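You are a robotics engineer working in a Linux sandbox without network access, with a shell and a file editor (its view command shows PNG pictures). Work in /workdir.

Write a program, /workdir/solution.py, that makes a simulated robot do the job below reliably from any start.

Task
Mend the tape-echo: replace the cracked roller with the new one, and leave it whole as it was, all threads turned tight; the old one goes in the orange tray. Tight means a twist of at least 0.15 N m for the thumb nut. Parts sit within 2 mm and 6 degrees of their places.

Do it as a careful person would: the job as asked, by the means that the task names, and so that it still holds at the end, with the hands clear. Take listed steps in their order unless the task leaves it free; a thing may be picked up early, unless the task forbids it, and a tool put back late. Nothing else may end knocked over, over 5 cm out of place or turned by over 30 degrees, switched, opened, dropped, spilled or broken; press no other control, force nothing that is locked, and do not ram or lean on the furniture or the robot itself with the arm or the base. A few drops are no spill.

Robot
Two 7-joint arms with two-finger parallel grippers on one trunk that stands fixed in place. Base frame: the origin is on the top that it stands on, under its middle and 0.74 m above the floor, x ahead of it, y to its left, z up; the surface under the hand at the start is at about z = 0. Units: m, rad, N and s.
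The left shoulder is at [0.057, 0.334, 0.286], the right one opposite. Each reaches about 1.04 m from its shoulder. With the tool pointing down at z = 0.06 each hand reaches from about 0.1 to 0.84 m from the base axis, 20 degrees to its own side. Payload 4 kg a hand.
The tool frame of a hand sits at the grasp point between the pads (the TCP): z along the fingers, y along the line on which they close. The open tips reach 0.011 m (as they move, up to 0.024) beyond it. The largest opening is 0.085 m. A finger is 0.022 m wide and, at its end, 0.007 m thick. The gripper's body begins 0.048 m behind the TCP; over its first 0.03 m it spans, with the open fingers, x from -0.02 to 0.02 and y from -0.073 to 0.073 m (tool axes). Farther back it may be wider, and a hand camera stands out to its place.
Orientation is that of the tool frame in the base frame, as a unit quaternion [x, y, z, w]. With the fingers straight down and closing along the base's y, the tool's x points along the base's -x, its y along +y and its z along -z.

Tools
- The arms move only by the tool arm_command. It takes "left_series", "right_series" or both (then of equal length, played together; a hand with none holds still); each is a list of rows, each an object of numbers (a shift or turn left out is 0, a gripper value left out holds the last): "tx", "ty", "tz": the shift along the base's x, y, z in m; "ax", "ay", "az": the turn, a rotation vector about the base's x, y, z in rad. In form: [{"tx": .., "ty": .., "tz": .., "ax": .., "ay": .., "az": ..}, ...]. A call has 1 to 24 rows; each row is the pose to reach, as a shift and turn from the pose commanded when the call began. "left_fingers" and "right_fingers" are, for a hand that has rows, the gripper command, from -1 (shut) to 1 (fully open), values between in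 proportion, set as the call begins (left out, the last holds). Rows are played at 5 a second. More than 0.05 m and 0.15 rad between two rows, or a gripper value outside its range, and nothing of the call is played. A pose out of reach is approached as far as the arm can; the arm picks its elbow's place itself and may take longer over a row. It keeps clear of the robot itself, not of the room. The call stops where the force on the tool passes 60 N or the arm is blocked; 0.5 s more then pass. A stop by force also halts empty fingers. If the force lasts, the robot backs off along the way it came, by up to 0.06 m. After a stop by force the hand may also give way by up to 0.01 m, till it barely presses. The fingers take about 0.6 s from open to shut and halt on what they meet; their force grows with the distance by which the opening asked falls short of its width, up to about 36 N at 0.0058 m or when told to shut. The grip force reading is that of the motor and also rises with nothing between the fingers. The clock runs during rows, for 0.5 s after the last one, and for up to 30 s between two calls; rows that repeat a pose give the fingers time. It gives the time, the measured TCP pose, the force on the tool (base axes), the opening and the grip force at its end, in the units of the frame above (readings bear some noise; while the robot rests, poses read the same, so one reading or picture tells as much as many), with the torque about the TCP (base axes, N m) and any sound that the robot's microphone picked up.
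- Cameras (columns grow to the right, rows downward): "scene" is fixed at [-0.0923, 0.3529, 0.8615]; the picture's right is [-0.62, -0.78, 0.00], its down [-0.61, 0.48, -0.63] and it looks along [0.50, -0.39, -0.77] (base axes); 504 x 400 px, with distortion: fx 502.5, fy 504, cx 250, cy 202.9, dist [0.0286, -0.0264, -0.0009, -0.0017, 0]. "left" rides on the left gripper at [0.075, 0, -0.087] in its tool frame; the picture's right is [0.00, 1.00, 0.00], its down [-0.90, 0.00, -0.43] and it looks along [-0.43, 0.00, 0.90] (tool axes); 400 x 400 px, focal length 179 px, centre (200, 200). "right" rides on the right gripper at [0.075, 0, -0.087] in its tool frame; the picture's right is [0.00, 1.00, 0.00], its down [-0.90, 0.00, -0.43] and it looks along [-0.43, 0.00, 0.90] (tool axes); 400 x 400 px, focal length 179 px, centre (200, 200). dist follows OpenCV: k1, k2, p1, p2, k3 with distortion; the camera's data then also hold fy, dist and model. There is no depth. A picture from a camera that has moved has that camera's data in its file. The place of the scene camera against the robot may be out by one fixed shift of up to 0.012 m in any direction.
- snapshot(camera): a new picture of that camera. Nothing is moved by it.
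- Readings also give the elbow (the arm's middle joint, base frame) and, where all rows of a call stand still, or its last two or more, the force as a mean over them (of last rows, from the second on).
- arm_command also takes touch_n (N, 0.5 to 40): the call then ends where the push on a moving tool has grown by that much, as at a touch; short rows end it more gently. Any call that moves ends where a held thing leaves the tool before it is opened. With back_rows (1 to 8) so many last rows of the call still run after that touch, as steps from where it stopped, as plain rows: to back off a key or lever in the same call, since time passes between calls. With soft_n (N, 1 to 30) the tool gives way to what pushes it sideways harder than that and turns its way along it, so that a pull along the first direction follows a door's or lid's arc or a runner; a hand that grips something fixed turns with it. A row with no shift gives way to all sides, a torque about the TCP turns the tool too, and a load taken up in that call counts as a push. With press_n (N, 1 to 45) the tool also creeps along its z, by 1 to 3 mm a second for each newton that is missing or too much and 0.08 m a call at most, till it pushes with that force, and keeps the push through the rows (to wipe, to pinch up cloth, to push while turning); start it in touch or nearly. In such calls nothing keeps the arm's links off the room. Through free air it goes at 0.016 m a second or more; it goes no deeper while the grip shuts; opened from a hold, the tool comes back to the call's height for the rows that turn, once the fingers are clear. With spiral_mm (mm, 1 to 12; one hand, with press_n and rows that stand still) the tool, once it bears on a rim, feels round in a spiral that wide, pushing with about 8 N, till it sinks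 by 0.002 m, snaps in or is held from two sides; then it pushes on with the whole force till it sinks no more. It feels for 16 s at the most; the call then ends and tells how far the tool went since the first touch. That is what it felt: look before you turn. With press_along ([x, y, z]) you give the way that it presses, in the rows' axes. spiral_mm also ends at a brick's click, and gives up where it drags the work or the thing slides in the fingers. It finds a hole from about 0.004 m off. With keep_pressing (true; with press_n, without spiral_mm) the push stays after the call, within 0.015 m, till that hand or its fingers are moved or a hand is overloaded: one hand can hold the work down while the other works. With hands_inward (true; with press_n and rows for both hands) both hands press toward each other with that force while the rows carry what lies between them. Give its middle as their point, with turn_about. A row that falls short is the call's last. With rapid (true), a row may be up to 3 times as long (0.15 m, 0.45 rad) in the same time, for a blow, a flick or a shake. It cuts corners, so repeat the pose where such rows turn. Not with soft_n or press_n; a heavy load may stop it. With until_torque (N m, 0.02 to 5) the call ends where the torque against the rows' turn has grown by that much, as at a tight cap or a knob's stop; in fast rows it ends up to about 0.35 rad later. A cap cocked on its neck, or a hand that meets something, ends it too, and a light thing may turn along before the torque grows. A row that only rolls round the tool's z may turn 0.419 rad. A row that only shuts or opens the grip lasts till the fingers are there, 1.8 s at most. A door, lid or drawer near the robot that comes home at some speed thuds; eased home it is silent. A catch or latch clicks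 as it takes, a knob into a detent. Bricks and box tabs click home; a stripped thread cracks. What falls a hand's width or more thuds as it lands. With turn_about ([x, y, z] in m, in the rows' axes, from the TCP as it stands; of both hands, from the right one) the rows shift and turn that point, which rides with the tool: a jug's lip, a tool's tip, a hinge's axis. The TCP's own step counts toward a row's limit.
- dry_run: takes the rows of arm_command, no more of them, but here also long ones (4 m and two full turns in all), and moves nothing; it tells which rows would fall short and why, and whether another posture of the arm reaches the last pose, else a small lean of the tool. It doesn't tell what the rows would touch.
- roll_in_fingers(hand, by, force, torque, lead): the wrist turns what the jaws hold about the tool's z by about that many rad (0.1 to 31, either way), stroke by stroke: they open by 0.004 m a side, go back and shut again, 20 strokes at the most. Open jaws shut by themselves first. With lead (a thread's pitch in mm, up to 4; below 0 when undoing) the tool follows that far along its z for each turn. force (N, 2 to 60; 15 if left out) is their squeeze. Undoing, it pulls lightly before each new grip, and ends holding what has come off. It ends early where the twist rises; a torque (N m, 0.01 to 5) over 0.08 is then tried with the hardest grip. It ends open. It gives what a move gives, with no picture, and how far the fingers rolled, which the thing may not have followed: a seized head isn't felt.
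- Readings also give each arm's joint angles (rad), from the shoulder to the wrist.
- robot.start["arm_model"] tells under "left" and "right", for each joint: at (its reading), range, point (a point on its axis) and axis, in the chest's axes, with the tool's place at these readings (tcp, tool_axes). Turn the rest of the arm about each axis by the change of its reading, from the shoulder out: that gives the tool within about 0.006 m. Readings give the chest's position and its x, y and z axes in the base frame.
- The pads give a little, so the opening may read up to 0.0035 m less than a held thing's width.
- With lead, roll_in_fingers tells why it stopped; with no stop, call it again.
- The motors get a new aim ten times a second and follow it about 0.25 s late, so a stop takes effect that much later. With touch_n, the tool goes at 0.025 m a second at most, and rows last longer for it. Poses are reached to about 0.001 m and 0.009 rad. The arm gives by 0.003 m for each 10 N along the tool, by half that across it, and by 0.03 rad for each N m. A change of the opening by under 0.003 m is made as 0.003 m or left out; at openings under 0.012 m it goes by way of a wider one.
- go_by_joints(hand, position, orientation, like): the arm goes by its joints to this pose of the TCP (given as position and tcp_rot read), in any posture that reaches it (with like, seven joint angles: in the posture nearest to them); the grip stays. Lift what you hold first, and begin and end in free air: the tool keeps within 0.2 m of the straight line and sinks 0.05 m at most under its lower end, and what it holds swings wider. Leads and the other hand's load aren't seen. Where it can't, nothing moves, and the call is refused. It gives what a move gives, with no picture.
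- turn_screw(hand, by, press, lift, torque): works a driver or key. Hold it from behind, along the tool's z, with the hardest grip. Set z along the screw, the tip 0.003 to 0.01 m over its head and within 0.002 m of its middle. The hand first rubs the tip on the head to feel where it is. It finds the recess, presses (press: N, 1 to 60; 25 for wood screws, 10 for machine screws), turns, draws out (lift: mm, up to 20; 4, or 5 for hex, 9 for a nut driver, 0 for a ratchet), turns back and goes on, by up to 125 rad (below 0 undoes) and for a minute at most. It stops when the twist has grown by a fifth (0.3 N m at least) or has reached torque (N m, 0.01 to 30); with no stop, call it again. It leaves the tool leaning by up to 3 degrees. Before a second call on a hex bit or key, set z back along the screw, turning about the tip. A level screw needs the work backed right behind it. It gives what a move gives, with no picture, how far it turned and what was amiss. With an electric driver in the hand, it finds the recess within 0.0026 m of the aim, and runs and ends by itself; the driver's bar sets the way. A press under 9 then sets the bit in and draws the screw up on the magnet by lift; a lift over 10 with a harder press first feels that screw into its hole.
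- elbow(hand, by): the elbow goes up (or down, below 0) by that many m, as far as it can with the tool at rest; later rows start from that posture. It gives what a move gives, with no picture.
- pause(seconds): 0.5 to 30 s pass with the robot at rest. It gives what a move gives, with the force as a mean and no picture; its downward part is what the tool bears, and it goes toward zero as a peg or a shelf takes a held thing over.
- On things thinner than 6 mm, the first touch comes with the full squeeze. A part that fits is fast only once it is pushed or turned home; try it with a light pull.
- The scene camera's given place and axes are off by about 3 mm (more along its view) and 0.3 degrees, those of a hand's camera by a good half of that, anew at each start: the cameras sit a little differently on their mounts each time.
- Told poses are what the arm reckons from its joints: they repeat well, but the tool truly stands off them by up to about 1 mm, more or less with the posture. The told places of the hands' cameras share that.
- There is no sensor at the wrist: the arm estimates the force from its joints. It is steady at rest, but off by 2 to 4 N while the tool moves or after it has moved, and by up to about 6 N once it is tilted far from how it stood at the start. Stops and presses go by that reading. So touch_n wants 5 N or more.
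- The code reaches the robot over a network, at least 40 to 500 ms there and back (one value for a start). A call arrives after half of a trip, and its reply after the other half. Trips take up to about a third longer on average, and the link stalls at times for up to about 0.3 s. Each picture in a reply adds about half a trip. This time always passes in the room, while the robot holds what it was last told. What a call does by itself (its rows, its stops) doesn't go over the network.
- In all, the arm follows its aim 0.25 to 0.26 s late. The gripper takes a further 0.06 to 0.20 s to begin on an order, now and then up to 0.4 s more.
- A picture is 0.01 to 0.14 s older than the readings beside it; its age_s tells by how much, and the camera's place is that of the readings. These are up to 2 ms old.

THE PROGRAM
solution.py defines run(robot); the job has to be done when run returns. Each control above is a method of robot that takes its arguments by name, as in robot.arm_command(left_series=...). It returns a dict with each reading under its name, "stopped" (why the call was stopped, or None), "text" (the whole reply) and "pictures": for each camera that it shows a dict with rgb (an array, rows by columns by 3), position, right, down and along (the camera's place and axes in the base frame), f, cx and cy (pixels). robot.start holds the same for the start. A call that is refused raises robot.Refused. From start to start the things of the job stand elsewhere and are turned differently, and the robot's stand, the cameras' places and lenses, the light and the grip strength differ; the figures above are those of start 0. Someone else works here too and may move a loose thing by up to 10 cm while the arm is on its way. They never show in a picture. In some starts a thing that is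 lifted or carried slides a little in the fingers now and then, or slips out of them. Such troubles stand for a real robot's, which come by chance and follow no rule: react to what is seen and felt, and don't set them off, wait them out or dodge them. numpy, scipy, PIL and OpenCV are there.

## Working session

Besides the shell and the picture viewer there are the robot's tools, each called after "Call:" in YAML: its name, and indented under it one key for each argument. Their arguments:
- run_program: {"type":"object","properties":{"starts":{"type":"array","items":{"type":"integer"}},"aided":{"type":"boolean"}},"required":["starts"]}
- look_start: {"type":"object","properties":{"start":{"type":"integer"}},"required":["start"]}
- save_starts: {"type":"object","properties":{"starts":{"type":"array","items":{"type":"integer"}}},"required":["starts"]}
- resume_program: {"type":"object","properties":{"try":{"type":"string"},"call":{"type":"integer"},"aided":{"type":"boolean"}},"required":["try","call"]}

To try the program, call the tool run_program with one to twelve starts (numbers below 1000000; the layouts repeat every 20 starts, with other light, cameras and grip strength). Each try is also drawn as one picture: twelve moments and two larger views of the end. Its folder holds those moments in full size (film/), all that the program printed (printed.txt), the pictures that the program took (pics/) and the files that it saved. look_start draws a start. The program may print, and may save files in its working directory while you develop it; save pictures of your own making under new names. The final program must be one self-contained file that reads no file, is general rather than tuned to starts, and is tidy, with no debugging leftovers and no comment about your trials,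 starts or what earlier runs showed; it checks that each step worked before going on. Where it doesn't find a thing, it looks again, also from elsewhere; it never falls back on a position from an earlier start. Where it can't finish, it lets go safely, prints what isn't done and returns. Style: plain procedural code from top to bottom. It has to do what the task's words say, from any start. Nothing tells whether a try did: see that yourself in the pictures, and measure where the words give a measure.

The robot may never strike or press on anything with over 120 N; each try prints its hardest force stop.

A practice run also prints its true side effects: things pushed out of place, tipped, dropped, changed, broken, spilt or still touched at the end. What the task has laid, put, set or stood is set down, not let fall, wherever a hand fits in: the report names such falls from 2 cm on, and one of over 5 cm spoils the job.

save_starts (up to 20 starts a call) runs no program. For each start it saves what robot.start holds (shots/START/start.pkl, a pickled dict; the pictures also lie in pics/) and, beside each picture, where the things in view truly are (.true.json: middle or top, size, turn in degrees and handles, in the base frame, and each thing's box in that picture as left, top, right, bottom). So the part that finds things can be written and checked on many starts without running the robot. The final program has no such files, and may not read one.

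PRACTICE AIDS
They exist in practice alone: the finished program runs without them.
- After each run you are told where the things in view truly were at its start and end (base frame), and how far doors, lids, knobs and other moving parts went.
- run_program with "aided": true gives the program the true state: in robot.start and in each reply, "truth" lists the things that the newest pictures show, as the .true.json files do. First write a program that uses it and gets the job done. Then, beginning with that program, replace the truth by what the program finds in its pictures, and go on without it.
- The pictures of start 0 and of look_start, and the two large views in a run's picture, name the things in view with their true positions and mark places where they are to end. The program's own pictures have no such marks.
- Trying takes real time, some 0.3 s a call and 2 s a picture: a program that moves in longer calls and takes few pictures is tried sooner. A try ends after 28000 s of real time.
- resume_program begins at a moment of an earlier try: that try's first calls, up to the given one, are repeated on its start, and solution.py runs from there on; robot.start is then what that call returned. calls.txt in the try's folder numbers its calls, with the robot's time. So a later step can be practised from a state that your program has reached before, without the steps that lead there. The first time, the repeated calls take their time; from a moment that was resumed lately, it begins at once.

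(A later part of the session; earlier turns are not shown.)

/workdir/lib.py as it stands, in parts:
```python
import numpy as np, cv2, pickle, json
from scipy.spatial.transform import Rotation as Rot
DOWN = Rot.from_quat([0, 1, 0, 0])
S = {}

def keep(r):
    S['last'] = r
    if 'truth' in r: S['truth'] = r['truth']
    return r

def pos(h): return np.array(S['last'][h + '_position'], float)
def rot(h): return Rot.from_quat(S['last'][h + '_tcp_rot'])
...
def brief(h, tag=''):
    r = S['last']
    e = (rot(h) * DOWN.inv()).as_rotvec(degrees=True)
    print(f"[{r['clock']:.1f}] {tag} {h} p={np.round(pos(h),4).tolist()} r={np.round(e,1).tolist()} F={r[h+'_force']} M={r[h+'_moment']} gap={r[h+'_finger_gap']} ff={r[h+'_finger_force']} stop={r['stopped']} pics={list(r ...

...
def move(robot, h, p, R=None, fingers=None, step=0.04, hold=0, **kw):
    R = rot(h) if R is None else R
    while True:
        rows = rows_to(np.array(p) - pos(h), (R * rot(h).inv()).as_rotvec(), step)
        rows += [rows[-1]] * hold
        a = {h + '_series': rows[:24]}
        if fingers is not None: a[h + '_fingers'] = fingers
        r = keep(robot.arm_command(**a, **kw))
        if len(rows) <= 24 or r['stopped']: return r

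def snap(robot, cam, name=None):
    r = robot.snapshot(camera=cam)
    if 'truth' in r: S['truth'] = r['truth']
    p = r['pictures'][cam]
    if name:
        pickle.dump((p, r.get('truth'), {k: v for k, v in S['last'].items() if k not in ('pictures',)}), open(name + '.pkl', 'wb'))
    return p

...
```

View /workdir/v/a.png

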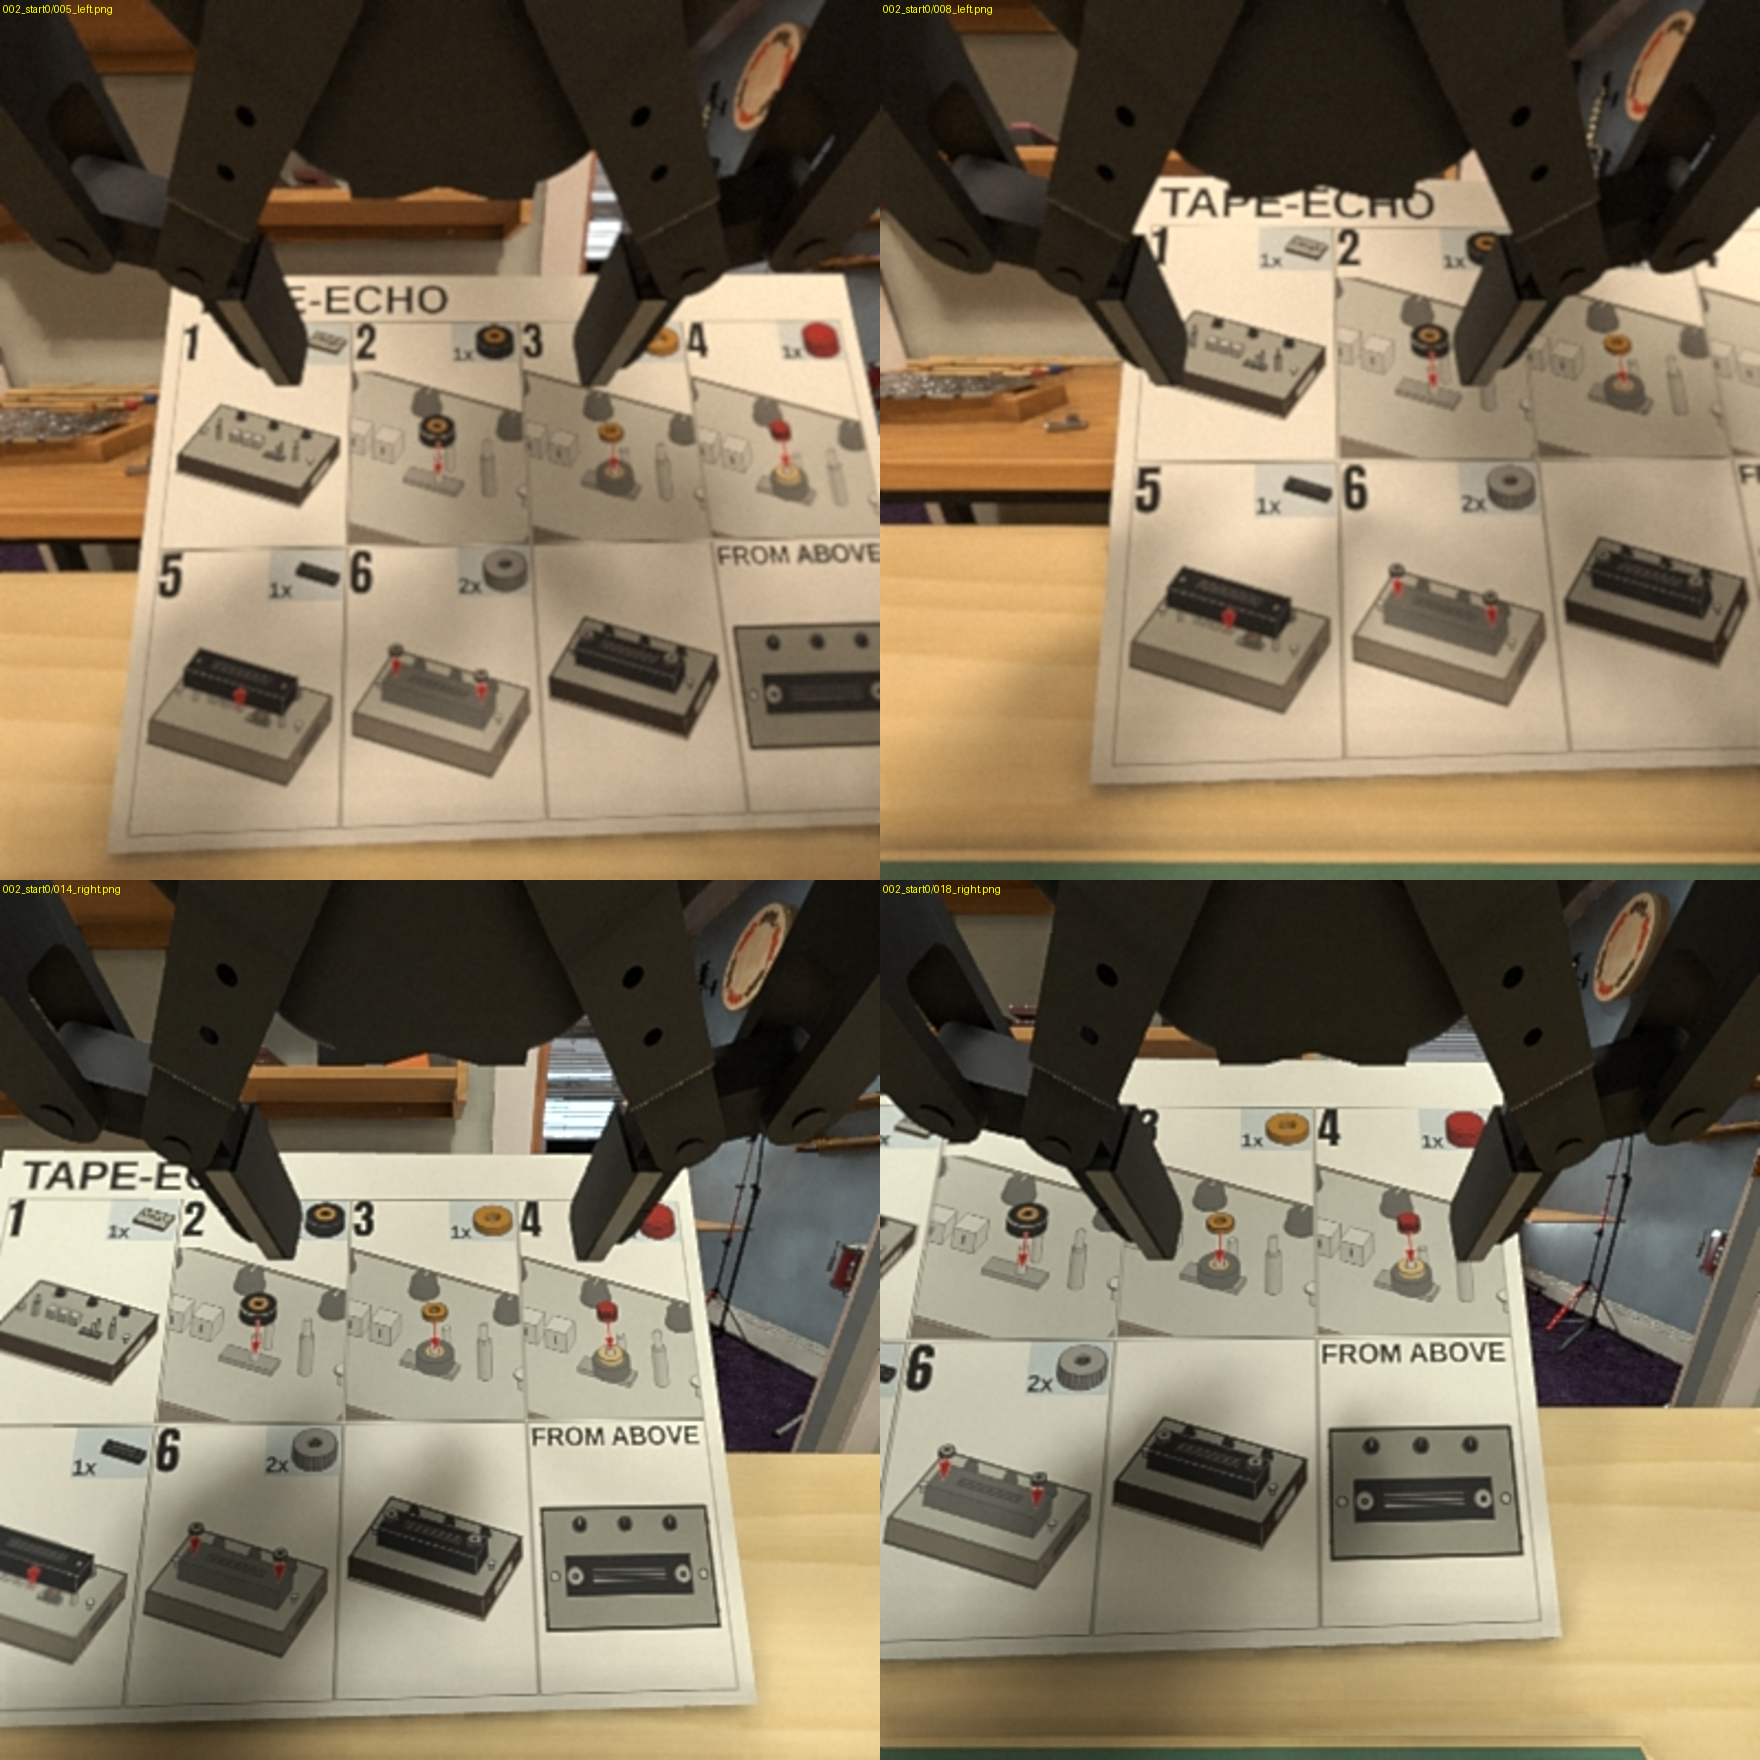

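View /workdir/v/b.png

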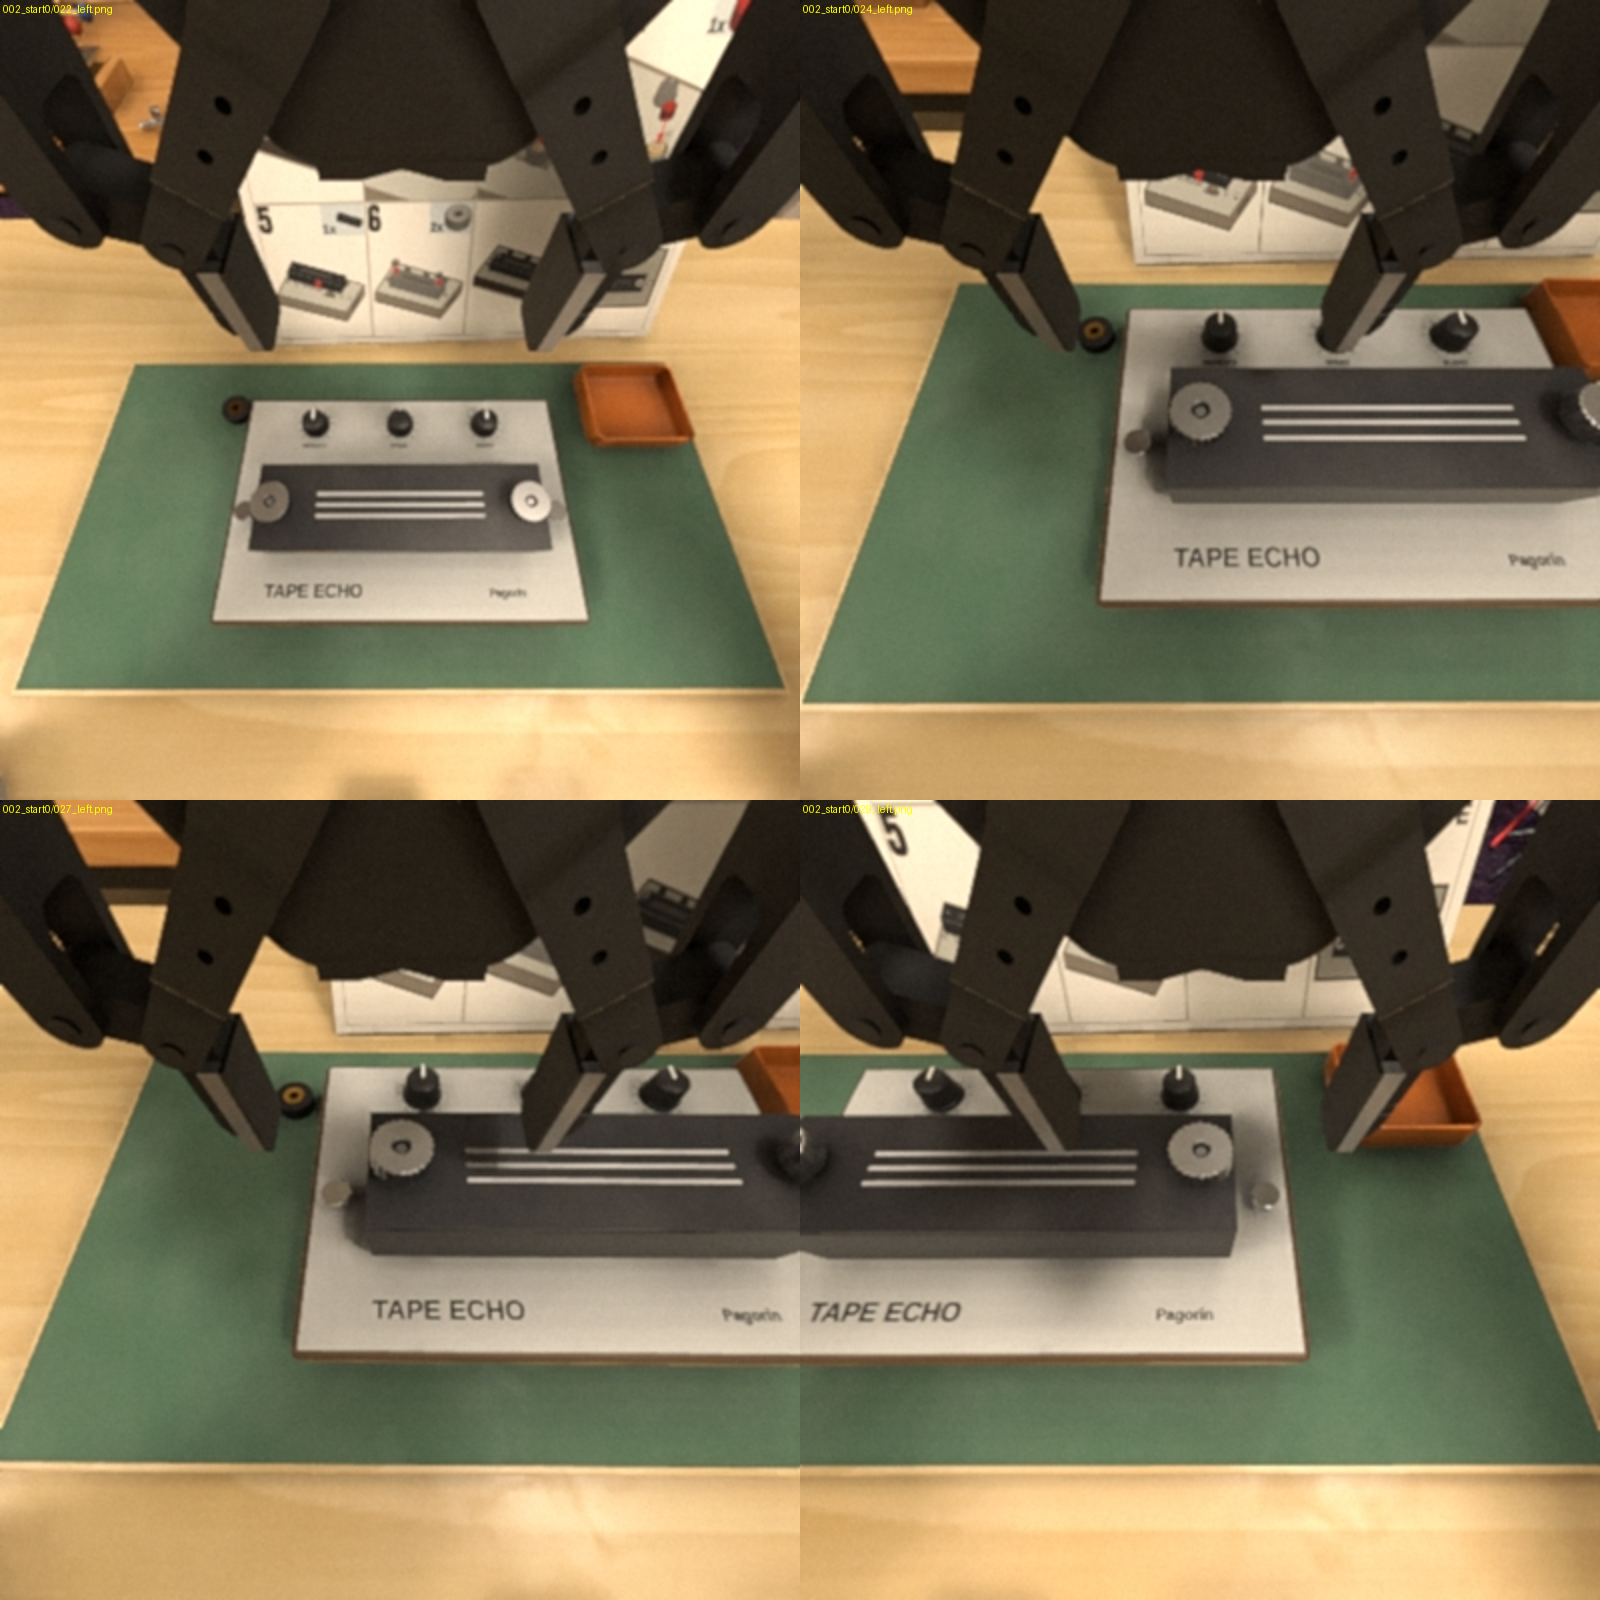

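```bash
cd /workdir; cat >> lib.py <<'E'

def txt(r):
    skip = ('left_', 'right_', 'chest', 'clock', 'left joints', 'right joints')
    print('   TEXT:', [l for l in r['text'].split('\n') if not l.startswith(skip)], {k: v for k, v in r.items() if not k.startswith(skip) and k not in ('text', 'truth', 'pictures')})

def tr(*names):
    for t in S['truth']:
        if any(n in t['name'] for n in names): print('   T', t['name'], t.get('centre'), t.get('yaw'), t.get('tilt'), t.get('size'), t.get('foot_top_z'))

def g(w): return float(np.clip(w / 0.085 * 2 - 1, -1, 1))
E
cat > e2.py <<'E'
def run(robot):
    keep(robot.start)
    h = 'left'
    move(robot, h, [0.263, 0.102, 0.16], DOWN, fingers=g(0.04)); brief(h)
    move(robot, h, [0.263, 0.102, 0.124], DOWN); brief(h)
    snap(robot, h)
    r = keep(robot.roll_in_fingers(hand=h, by=-6, force=25, lead=-1.0)); brief(h); print(r['text']); txt(r)
    snap(robot, h); tr('nut')
    for k in range(6):
        r = keep(robot.roll_in_fingers(hand=h, by=-12, force=25, lead=-1.0)); brief(h); txt(r)
        snap(robot, h); tr('nut')
        if r[h+'_finger_gap'] < 0.026: break
E
cat lib.py e2.py > solution.py
```

```text
(no output)
```

Call:
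run_program:
  starts: [0]
  aided: true

```text
start 0: the program ran to its end; ended at 201 s after 11 calls; force stops 0; side effects: echo nut0 is still touched; picture: runs/003_start0/film.png
truly, at the start (base frame, m): new roller middle [0.368, 0.181, 0.015], turned -14.0 degrees; head cover middle [0.263, 0.02, 0.079], turned -90.0 degrees; thumb nut middle [0.263, 0.102, 0.105], turned -90.0 degrees; thumb nut middle [0.263, -0.062, 0.105], turned -90.0 degrees; orange tray top [0.37, -0.205, 0.013], turned -90.0 degrees; leaflet middle [0.554, -0.048, 0.133], turned -88.0 degrees; echo blend knob middle [0.334, -0.05, 0.067], turned to 0.0 degrees (shut -135.0, open 135.0); scrap tray middle [0.37, -0.205, 0.021], turned -90.0 degrees; echo speed knob middle [0.334, 0.02, 0.067], turned to 0.0 degrees (shut -135.0, open 135.0); echo repeats knob middle [0.334, 0.09, 0.067], turned to 0.0 degrees (shut -135.0, open 135.0); tape echo middle [0.275, 0.02, 0.06], turned -90.0 degrees; green parts board middle [0.285, 0.02, 0.005], turned -90.0 degrees; drum key middle [0.779, 0.349, 0.066], turned -70.0 degrees; drum tension gauge middle [0.81, 0.21, 0.112], turned -90.0 degrees
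truly, at the end (base frame, m): new roller middle [0.368, 0.181, 0.015], turned -14.0 degrees; head cover middle [0.263, 0.02, 0.079], turned -90.0 degrees; thumb nut middle [0.263, 0.102, 0.116], turned -78.0 degrees; thumb nut middle [0.263, -0.062, 0.105], turned -90.0 degrees; orange tray top [0.37, -0.205, 0.013], turned -90.0 degrees; echo repeats knob middle [0.334, 0.09, 0.067], turned to 0.0 degrees (shut -135.0, open 135.0); echo speed knob middle [0.334, 0.02, 0.067], turned to 0.0 degrees (shut -135.0, open 135.0); tape echo middle [0.275, 0.02, 0.06], turned -90.0 degrees; green parts board middle [0.285, 0.02, 0.005], turned -90.0 degrees; echo blend knob middle [0.334, -0.05, 0.067], turned to 0.0 degrees (shut -135.0, open 135.0); leaflet middle [0.554, -0.048, 0.133], turned -88.0 degrees; scrap tray middle [0.37, -0.205, 0.021], turned -90.0 degrees
truly, parts that move: echo blend knob turns from -135 (shut) to 135 (open) degrees: 0 at the start, 0 to 0 on the way, 0 at the end; echo speed knob turns from -135 (shut) to 135 (open) degrees: 0 at the start, 0 to 0 on the way, 0 at the end; echo repeats knob turns from -135 (shut) to 135 (open) degrees: 0 at the start, 0 to 0 on the way, 0 at the end
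f=0.0 stop=None pics=[]
clock: 30.2
left_position: [0.2627, 0.102, 0.1251]
left_tcp_rot: [0.99, -0.142, 0.0, 0.002]
left_force: [0.7, 1.1, 0.2]
left_mean force: [0.76, 1.01, 0.19]
left_moment: [-0.15, -0.23, 0.12]
left_finger_gap: 0.0361
left_finger_force: 0.0
left_joint angles: [0.695, 0.298, -0.175, 2.22, 0.082, 0.628, -0.642]
left_elbow: [0.158, 0.256, 0.688]
right_position: [0.4331, -0.1541, 0.3342]
right_tcp_rot: [-0.001, 1.0, 0.0, 0.0]
right_force: [-0.3, 0.2, 0.2]
right_mean force: [-0.21, 0.13, 0.17]
right_moment: [0.02, -0.06, -0.01]
right_finger_gap: 0.0851
right_finger_force: 0.1
right_joint angles: [-0.091, 0.326, -0.74, 1.468, 0.22, 1.433, 2.489]
right_elbow: [0.19, -0.349, 0.6861]
chest position: [-0.0, 0.0002, 0.2859]
chest axes: [[1.0, 0.0, 0.0], [0.0, 1.0, 0.0], [0.0, 0.0, 1.0]]
fingers rolled: -6.004
strokes: 3
   TEXT: ['fingers rolled: -6.004', 'strokes: 3'] {'stopped': None, 'fingers rolled': -6.004, 'strokes': 3}
   T thumb nut [0.263, 0.102, 0.106] -107.0 0 [0.024, 0.024, 0.014] [0.099, 0.113]
   T thumb nut [0.263, -0.062, 0.105] -90.0 0 [0.024, 0.024, 0.014] [0.098, 0.112]
[90.6]  left p=[0.2625, 0.1025, 0.1277] r=[-0.4, -0.4, -48.5] F=[-1.3, 2.3, -0.6] M=[-0.22, -0.54, 0.09] gap=0.0356 ff=0.0 stop=None pics=[]
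   TEXT: ['fingers rolled: -12.008', 'strokes: 5'] {'stopped': None, 'fingers rolled': -12.008, 'strokes': 5}
   T thumb nut [0.263, 0.102, 0.108] -140.0 0 [0.024, 0.024, 0.014] [0.101, 0.115]
   T thumb nut [0.263, -0.062, 0.105] -90.0 0 [0.024, 0.024, 0.014] [0.098, 0.112]
[158.7]  left p=[0.2627, 0.1022, 0.1292] r=[-0.2, -1.1, -81.2] F=[0.7, 1.2, 0.5] M=[-0.13, -0.07, -0.02] gap=0.0356 ff=0.0 stop=None pics=[]
   TEXT: ['fingers rolled: -12.008', 'strokes: 5'] {'stopped': None, 'fingers rolled': -12.008, 'strokes': 5}
   T thumb nut [0.263, 0.102, 0.11] -174.0 0 [0.024, 0.024, 0.014] [0.103, 0.117]
   T thumb nut [0.263, -0.062, 0.105] -90.0 0 [0.024, 0.024, 0.014] [0.098, 0.112]
[200.9]  left p=[0.2624, 0.1024, 0.1357] r=[-0.6, -0.5, 18.6] F=[0.2, 2.2, -2.3] M=[-0.22, -0.2, 0.01] gap=0.0235 ff=36.1 stop=it has come off its thread and is still held pics=[]
   TEXT: ['fingers rolled: -8.029', 'strokes: 4', 'stopped: it has come off its thread and is still held'] {'stopped': 'it has come off its thread and is still held', 'fingers rolled': -8.029, 'strokes': 4}
   T thumb nut [0.263, 0.102, 0.116] -78.0 0 [0.024, 0.024, 0.014] [0.109, 0.123]
   T thumb nut [0.263, -0.062, 0.105] -90.0 0 [0.024, 0.024, 0.014] [0.098, 0.112]
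```

```bash
cd /workdir; cat runs/003_start0/calls.txt; cat > e3.py <<'E'
def run(robot):
    keep(robot.start)
    h = 'left'
    move(robot, h, pos(h) + [0, 0, 0.03]); brief(h)
    move(robot, h, pos(h), DOWN); brief(h)
    snap(robot, h); tr('nut')
    move(robot, h, [0.25, 0.23, 0.165], DOWN); brief(h)
    move(robot, h, [0.25, 0.23, 0.05], DOWN); brief(h)
    r = move(robot, h, [0.25, 0.23, 0.025], DOWN, touch_n=6, step=0.003); brief(h); txt(r)
    snap(robot, h); tr('nut')
    move(robot, h, pos(h), fingers=g(0.04), hold=2); brief(h)
    move(robot, h, [0.25, 0.23, 0.16], DOWN); brief(h)
    snap(robot, h); tr('nut')
    move(robot, h, [0.28, 0.102, 0.14], DOWN, fingers=1); brief(h)
    snap(robot, h); tr('nut')
    move(robot, h, [0.263, -0.062, 0.16], DOWN, fingers=g(0.04)); brief(h)
    move(robot, h, [0.263, -0.062, 0.124], DOWN); brief(h)
    for k in range(3):
        r = keep(robot.roll_in_fingers(hand=h, by=-31, force=25, lead=-1.0)); brief(h); txt(r)
        snap(robot, h); tr('nut')
        if r[h+'_finger_gap'] < 0.026: break
    move(robot, h, pos(h) + [0, 0, 0.03]); brief(h)
    move(robot, h, [0.19, 0.23, 0.165], DOWN); brief(h)
    move(robot, h, [0.19, 0.23, 0.05], DOWN); brief(h)
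    r = move(robot, h, [0.19, 0.23, 0.025], DOWN, touch_n=6, step=0.003); brief(h); txt(r)
    move(robot, h, pos(h), fingers=g(0.04), hold=2); brief(h)
    move(robot, h, [0.19, 0.23, 0.16], DOWN); brief(h)
    move(robot, h, [0.30, 0.2, 0.2], DOWN, fingers=1); brief(h)
    snap(robot, h); tr('nut')
    move(robot, h, [0.30, 0.02, 0.2], DOWN, fingers=1); brief(h)
    snap(robot, h); tr('nut')
E
cat lib.py e3.py > solution.py
```

```text
1 2.5 s arm_command
2 3.3 s arm_command
3 3.4 s snapshot
4 30.2 s roll_in_fingers
5 30.2 s snapshot
6 90.6 s roll_in_fingers
7 90.6 s snapshot
8 158.7 s roll_in_fingers
9 158.7 s snapshot
10 200.9 s roll_in_fingers
11 201.0 s snapshot
```

Call:
resume_program:
  try: "003_start0"
  call: 11
  aided: true

```text
start 0: the program did not end by itself; ended at 13350 s after 16872 calls; force stops 0; side effects: echo nut0 is still touched; picture: runs/004_start0/film.png
truly, at the start (base frame, m): new roller middle [0.368, 0.181, 0.015], turned -14.0 degrees; head cover middle [0.263, 0.02, 0.079], turned -90.0 degrees; thumb nut middle [0.263, 0.102, 0.105], turned -90.0 degrees; thumb nut middle [0.263, -0.062, 0.105], turned -90.0 degrees; orange tray top [0.37, -0.205, 0.013], turned -90.0 degrees; leaflet middle [0.554, -0.048, 0.133], turned -88.0 degrees; echo blend knob middle [0.334, -0.05, 0.067], turned to 0.0 degrees (shut -135.0, open 135.0); scrap tray middle [0.37, -0.205, 0.021], turned -90.0 degrees; echo speed knob middle [0.334, 0.02, 0.067], turned to 0.0 degrees (shut -135.0, open 135.0); echo repeats knob middle [0.334, 0.09, 0.067], turned to 0.0 degrees (shut -135.0, open 135.0); tape echo middle [0.275, 0.02, 0.06], turned -90.0 degrees; green parts board middle [0.285, 0.02, 0.005], turned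 -90.0 degrees; drum key middle [0.779, 0.349, 0.066], turned -70.0 degrees; drum tension gauge middle [0.81, 0.21, 0.112], turned -90.0 degrees
truly, at the end (base frame, m): new roller middle [0.368, 0.181, 0.015], turned -14.0 degrees; head cover middle [0.263, 0.02, 0.079], turned -90.0 degrees; thumb nut middle [0.251, 0.229, 0.082], turned -105.0 degrees; thumb nut middle [0.263, -0.062, 0.105], turned -90.0 degrees; orange tray top [0.37, -0.205, 0.013], turned -90.0 degrees; echo repeats knob middle [0.334, 0.09, 0.067], turned to 0.0 degrees (shut -135.0, open 135.0); tape echo middle [0.275, 0.02, 0.06], turned -90.0 degrees; echo speed knob middle [0.334, 0.02, 0.067], turned to 0.0 degrees (shut -135.0, open 135.0); green parts board middle [0.285, 0.02, 0.005], turned -90.0 degrees; echo blend knob middle [0.334, -0.05, 0.067], turned to 0.0 degrees (shut -135.0, open 135.0); leaflet middle [0.554, -0.048, 0.133], turned -88.0 degrees; scrap tray middle [0.37, -0.205, 0.021], turned -90.0 degrees
truly, parts that move: echo blend knob turns from -135 (shut) to 135 (open) degrees: 0 at the start, 0 to 0 on the way, 0 at the end; echo speed knob turns from -135 (shut) to 135 (open) degrees: 0 at the start, 0 to 0 on the way, 0 at the end; echo repeats knob turns from -135 (shut) to 135 (open) degrees: 0 at the start, 0 to 0 on the way, 0 at the end
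[201.8]  left p=[0.2621, 0.1017, 0.1662] r=[-0.7, -0.6, 18.6] F=[0.2, 1.9, -1.5] M=[-0.17, 0.05, 0.01] gap=0.0235 ff=35.9 stop=None pics=[]
[203.0]  left p=[0.2622, 0.1023, 0.1652] r=[0.2, -0.2, 0.1] F=[-1.0, 0.1, -0.7] M=[0.01, -0.41, -0.15] gap=0.0235 ff=36.0 stop=None pics=[]
   T thumb nut [0.262, 0.102, 0.146] -97.0 1 [0.024, 0.024, 0.014] [0.139, 0.153]
   T thumb nut [0.263, -0.062, 0.105] -90.0 0 [0.024, 0.024, 0.014] [0.098, 0.112]
[204.5]  left p=[0.2498, 0.2296, 0.1656] r=[0.0, 0.1, 0.1] F=[0.5, -0.4, 0.9] M=[0.06, -0.21, 0.1] gap=0.0235 ff=36.3 stop=None pics=[]
[206.3]  left p=[0.2507, 0.2298, 0.106] r=[0.0, 0.1, 0.1] F=[0.5, 1.6, 0.3] M=[-0.21, 0.02, 0.11] gap=0.0235 ff=35.9 stop=None pics=[]
```

```bash
cd /workdir; ls runs
```

```text
002_start0
003_start0
004_start0
```

```bash
cd /workdir; head -22 runs/004_start0/calls.txt; du -sh runs/*; ls runs/004_start0/pics; python3 -c "
import numpy as np
sh=np.array([0.057,0.334,0.286]); w=np.array([0.2507,0.2298,0.106+0.3095]); print(np.linalg.norm(w-sh))
a=np.linalg.norm(np.array([0.2027, 0.4357, 0.3817])-[0.057, 0.3345, 0.0]); b=np.linalg.norm(np.array([0.2027, 0.4357, 0.3817])-[0.4705, 0.2721, 0.3613]); print(a,b,np.sqrt(a*a+b*b+2*a*b*np.cos(2.53)), np.arccos((np.linalg.norm(w-sh)**2-a*a-b*b)/(2*a*b)))
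"
```

```text
1 2.5 s arm_command
2 3.3 s arm_command
3 3.4 s snapshot
4 30.2 s roll_in_fingers
5 30.2 s snapshot
6 90.6 s roll_in_fingers
7 90.6 s snapshot
8 158.7 s roll_in_fingers
9 158.7 s snapshot
10 200.9 s roll_in_fingers
11 201.0 s snapshot
12 201.8 s arm_command
13 203.0 s arm_command
14 203.1 s snapshot
15 204.5 s arm_command
16 206.3 s arm_command
17 207.7 s arm_command
18 208.7 s arm_command
19 209.4 s arm_command
20 210.2 s arm_command
21 211.0 s arm_command
22 211.8 s arm_command
7.5M	runs/002_start0
5.7M	runs/003_start0
4.8M	runs/004_start0
016_left.json
016_left.png
019_left.json
019_left.png
0.2552402397742174
0.4209095152167506 0.3144804604422983 0.24354579630867573 2.4926135286448226
```

```bash
cd /workdir; python3 - <<'E'
s=open('lib.py').read()
s=s.replace("""def keep(r):
    S['last'] = r
""","""def keep(r):
    S['n'] = S.get('n', 0) + 1
    S.setdefault('t0', r['clock'])
    if S['n'] > S.get('maxn', 150) or r['clock'] - S['t0'] > S.get('maxt', 400): raise SystemExit('budget')
    S['last'] = r
""")
s=s.replace("    while True:\n","    for _ in range(3):\n")
s=s.replace("        if len(rows) <= 24 or r['stopped']: return r\n","        if len(rows) <= 24 or r['stopped']: break\n    if not r['stopped'] and np.linalg.norm(pos(h) - p) > 0.01 and 'press_n' not in kw:\n        print(r['text']); raise SystemExit('fell short')\n    return r\n")
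s=s.replace("import numpy as np, cv2, pickle, json","import numpy as np, cv2, pickle, json, time")
s=s.replace("""print(f"[{r['clock']:.1f}] {tag}""","""print(f"[{r['clock']:.1f} {time.time()%10000:.0f}] q7={r[h+'_joint angles'][6]} {tag}""")
s+='''
def spin(robot, h, a, dz=0.0, fingers=None, wait=0, per=0.41, **kw):
    """a: about the tool's z (down): positive tightens"""
    n = int(np.ceil(abs(a) / per))
    rows = [dict(az=0.0)] * wait + [dict(az=float(-a * (i + 1) / n), tz=float(dz * (i + 1) / n)) for i in range(n)]
    k = {h + '_series': rows}
    if fingers is not None: k[h + '_fingers'] = fingers
    return keep(robot.arm_command(**k, **kw))
def q7(h): return S['last'][h + '_joint angles'][6] * (1 if h == 'left' else -1)
'''
open('lib.py','w').write(s)
E
cat > e3.py <<'E'
def run(robot):
    keep(robot.start)
    h = 'left'
    move(robot, h, pos(h) + [0, 0, 0.03]); brief(h)
    move(robot, 'right', [0.36, -0.5, 0.36], DOWN); brief('right')
    move(robot, h, [0.29, -0.17, 0.165], DOWN); brief(h)
    move(robot, h, [0.29, -0.17, 0.043], DOWN); brief(h)
    r = move(robot, h, [0.29, -0.17, 0.028], DOWN, touch_n=6, step=0.003); brief(h); txt(r)
    snap(robot, h); tr('nut')
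    move(robot, h, pos(h), fingers=g(0.04), hold=2); brief(h)
    move(robot, h, [0.29, -0.17, 0.16], DOWN); brief(h)
    move(robot, h, [0.263, -0.062, 0.16], DOWN, fingers=g(0.034)); brief(h)
    r = move(robot, h, [0.263, -0.062, 0.124], DOWN); brief(h); print(r['text'])
    for k in range(9):
        r = spin(robot, h, 2.85 - q7(h), dz=0.0, fingers=g(0.034), wait=2); brief(h, 'back'); txt(r)
        r = spin(robot, h, -5.7, dz=0.0009, fingers=-1, wait=3); brief(h, 'undo'); txt(r)
        if k >= 5:
            p = pos(h)
            r = move(robot, h, p + [0, 0, 0.004], hold=2); brief(h, 'pull'); txt(r)
            snap(robot, h); tr('nut')
            if pos(h)[2] - p[2] > 0.003: break
            move(robot, h, p)
    snap(robot, h); tr('nut')
E
cat lib.py e3.py > solution.py
```

```text
(no output)
```

Call:
resume_program:
  try: "003_start0"
  call: 11
  aided: true

```text
start 0: the program crashed; ended at 208 s after 3 calls; force stops 0; side effects: echo nut0 is still touched; picture: runs/005_start0/film.png
truly, at the start (base frame, m): new roller middle [0.368, 0.181, 0.015], turned -14.0 degrees; head cover middle [0.263, 0.02, 0.079], turned -90.0 degrees; thumb nut middle [0.263, 0.102, 0.105], turned -90.0 degrees; thumb nut middle [0.263, -0.062, 0.105], turned -90.0 degrees; orange tray top [0.37, -0.205, 0.013], turned -90.0 degrees; leaflet middle [0.554, -0.048, 0.133], turned -88.0 degrees; echo blend knob middle [0.334, -0.05, 0.067], turned to 0.0 degrees (shut -135.0, open 135.0); scrap tray middle [0.37, -0.205, 0.021], turned -90.0 degrees; echo speed knob middle [0.334, 0.02, 0.067], turned to 0.0 degrees (shut -135.0, open 135.0); echo repeats knob middle [0.334, 0.09, 0.067], turned to 0.0 degrees (shut -135.0, open 135.0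); tape echo middle [0.275, 0.02, 0.06], turned -90.0 degrees; green parts board middle [0.285, 0.02, 0.005], turned -90.0 degrees; drum key middle [0.779, 0.349, 0.066], turned -70.0 degrees; drum tension gauge middle [0.81, 0.21, 0.112], turned -90.0 degrees
truly, at the end (base frame, m): new roller middle [0.368, 0.181, 0.015], turned -14.0 degrees; head cover middle [0.263, 0.02, 0.079], turned -90.0 degrees; thumb nut middle [0.272, 0.003, 0.146], turned -85.0 degrees; thumb nut middle [0.263, -0.062, 0.105], turned -90.0 degrees; orange tray top [0.37, -0.205, 0.013], turned -90.0 degrees; echo speed knob middle [0.334, 0.02, 0.067], turned to 0.0 degrees (shut -135.0, open 135.0); echo blend knob middle [0.334, -0.05, 0.067], turned to 0.0 degrees (shut -135.0, open 135.0); tape echo middle [0.275, 0.02, 0.06], turned -90.0 degrees; echo repeats knob middle [0.334, 0.09, 0.067], turned to 0.0 degrees (shut -135.0, open 135.0); green parts board middle [0.285, 0.02, 0.005], turned -90.0 degrees; scrap tray middle [0.37, -0.205, 0.021], turned -90.0 degrees; leaflet middle [0.554, -0.048, 0.133], turned -88.0 degrees
truly, parts that move: echo blend knob turns from -135 (shut) to 135 (open) degrees: 0 at the start, 0 to 0 on the way, 0 at the end; echo speed knob turns from -135 (shut) to 135 (open) degrees: 0 at the start, 0 to 0 on the way, 0 at the end; echo repeats knob turns from -135 (shut) to 135 (open) degrees: 0 at the start, 0 to 0 on the way, 0 at the end
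[201.8 926] q7=-3.06  left p=[0.2621, 0.1017, 0.1662] r=[-0.7, -0.6, 18.6] F=[0.2, 1.9, -1.5] M=[-0.17, 0.05, 0.01] gap=0.0235 ff=35.9 stop=None pics=[]
[205.7 933] q7=2.99  right p=[0.3604, -0.4993, 0.3598] r=[0.1, -0.1, 0.1] F=[-0.4, 1.2, -0.7] M=[-0.16, -0.15, 0.17] gap=0.0851 ff=0.1 stop=None pics=[]
clock: 207.7
left_position: [0.272, 0.0028, 0.1651]
left_tcp_rot: [-0.102, 0.995, -0.003, 0.003]
left_force: [-1.4, -0.5, -1.7]
left_moment: [0.15, -0.22, 0.06]
left_finger_gap: 0.0235
left_finger_force: 35.7
left_joint angles: [1.742, 1.445, 2.159, 1.946, -1.213, 2.053, -3.016]
left_elbow: [0.0039, -0.0849, 0.333]
left hand out of reach, approached as far as the arm can: row 3 (row 3: the arm would meet the robot's body; short by 0.017 m and 0.017 rad)
right_position: [0.3603, -0.4994, 0.3599]
right_tcp_rot: [0.0, 1.0, 0.0, 0.001]
right_force: [-0.5, 1.2, -0.6]
right_moment: [-0.16, -0.15, 0.17]
right_finger_gap: 0.0851
right_finger_force: 0.1
right_joint angles: [-1.553, 0.572, -1.724, 1.581, 0.567, 1.644, 2.99]
right_elbow: [0.0511, -0.553, 0.643]
left joints allow a turn about the tool's z of: [0.0, 0.0]
chest position: [-0.0, 0.0002, 0.2859]
chest axes: [[1.0, 0.0, 0.0], [0.0, 1.0, 0.0], [0.0, 0.0, 1.0]]
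fell short
```

```bash
cd /workdir; cat runs/005_start0/printed.txt
```

```text
[201.8 926] q7=-3.06  left p=[0.2621, 0.1017, 0.1662] r=[-0.7, -0.6, 18.6] F=[0.2, 1.9, -1.5] M=[-0.17, 0.05, 0.01] gap=0.0235 ff=35.9 stop=None pics=[]
[205.7 933] q7=2.99  right p=[0.3604, -0.4993, 0.3598] r=[0.1, -0.1, 0.1] F=[-0.4, 1.2, -0.7] M=[-0.16, -0.15, 0.17] gap=0.0851 ff=0.1 stop=None pics=[]
clock: 207.7
left_position: [0.272, 0.0028, 0.1651]
left_tcp_rot: [-0.102, 0.995, -0.003, 0.003]
left_force: [-1.4, -0.5, -1.7]
left_moment: [0.15, -0.22, 0.06]
left_finger_gap: 0.0235
left_finger_force: 35.7
left_joint angles: [1.742, 1.445, 2.159, 1.946, -1.213, 2.053, -3.016]
left_elbow: [0.0039, -0.0849, 0.333]
left hand out of reach, approached as far as the arm can: row 3 (row 3: the arm would meet the robot's body; short by 0.017 m and 0.017 rad)
right_position: [0.3603, -0.4994, 0.3599]
right_tcp_rot: [0.0, 1.0, 0.0, 0.001]
right_force: [-0.5, 1.2, -0.6]
right_moment: [-0.16, -0.15, 0.17]
right_finger_gap: 0.0851
right_finger_force: 0.1
right_joint angles: [-1.553, 0.572, -1.724, 1.581, 0.567, 1.644, 2.99]
right_elbow: [0.0511, -0.553, 0.643]
left joints allow a turn about the tool's z of: [0.0, 0.0]
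chest position: [-0.0, 0.0002, 0.2859]
chest axes: [[1.0, 0.0, 0.0], [0.0, 1.0, 0.0], [0.0, 0.0, 1.0]]
fell short
```

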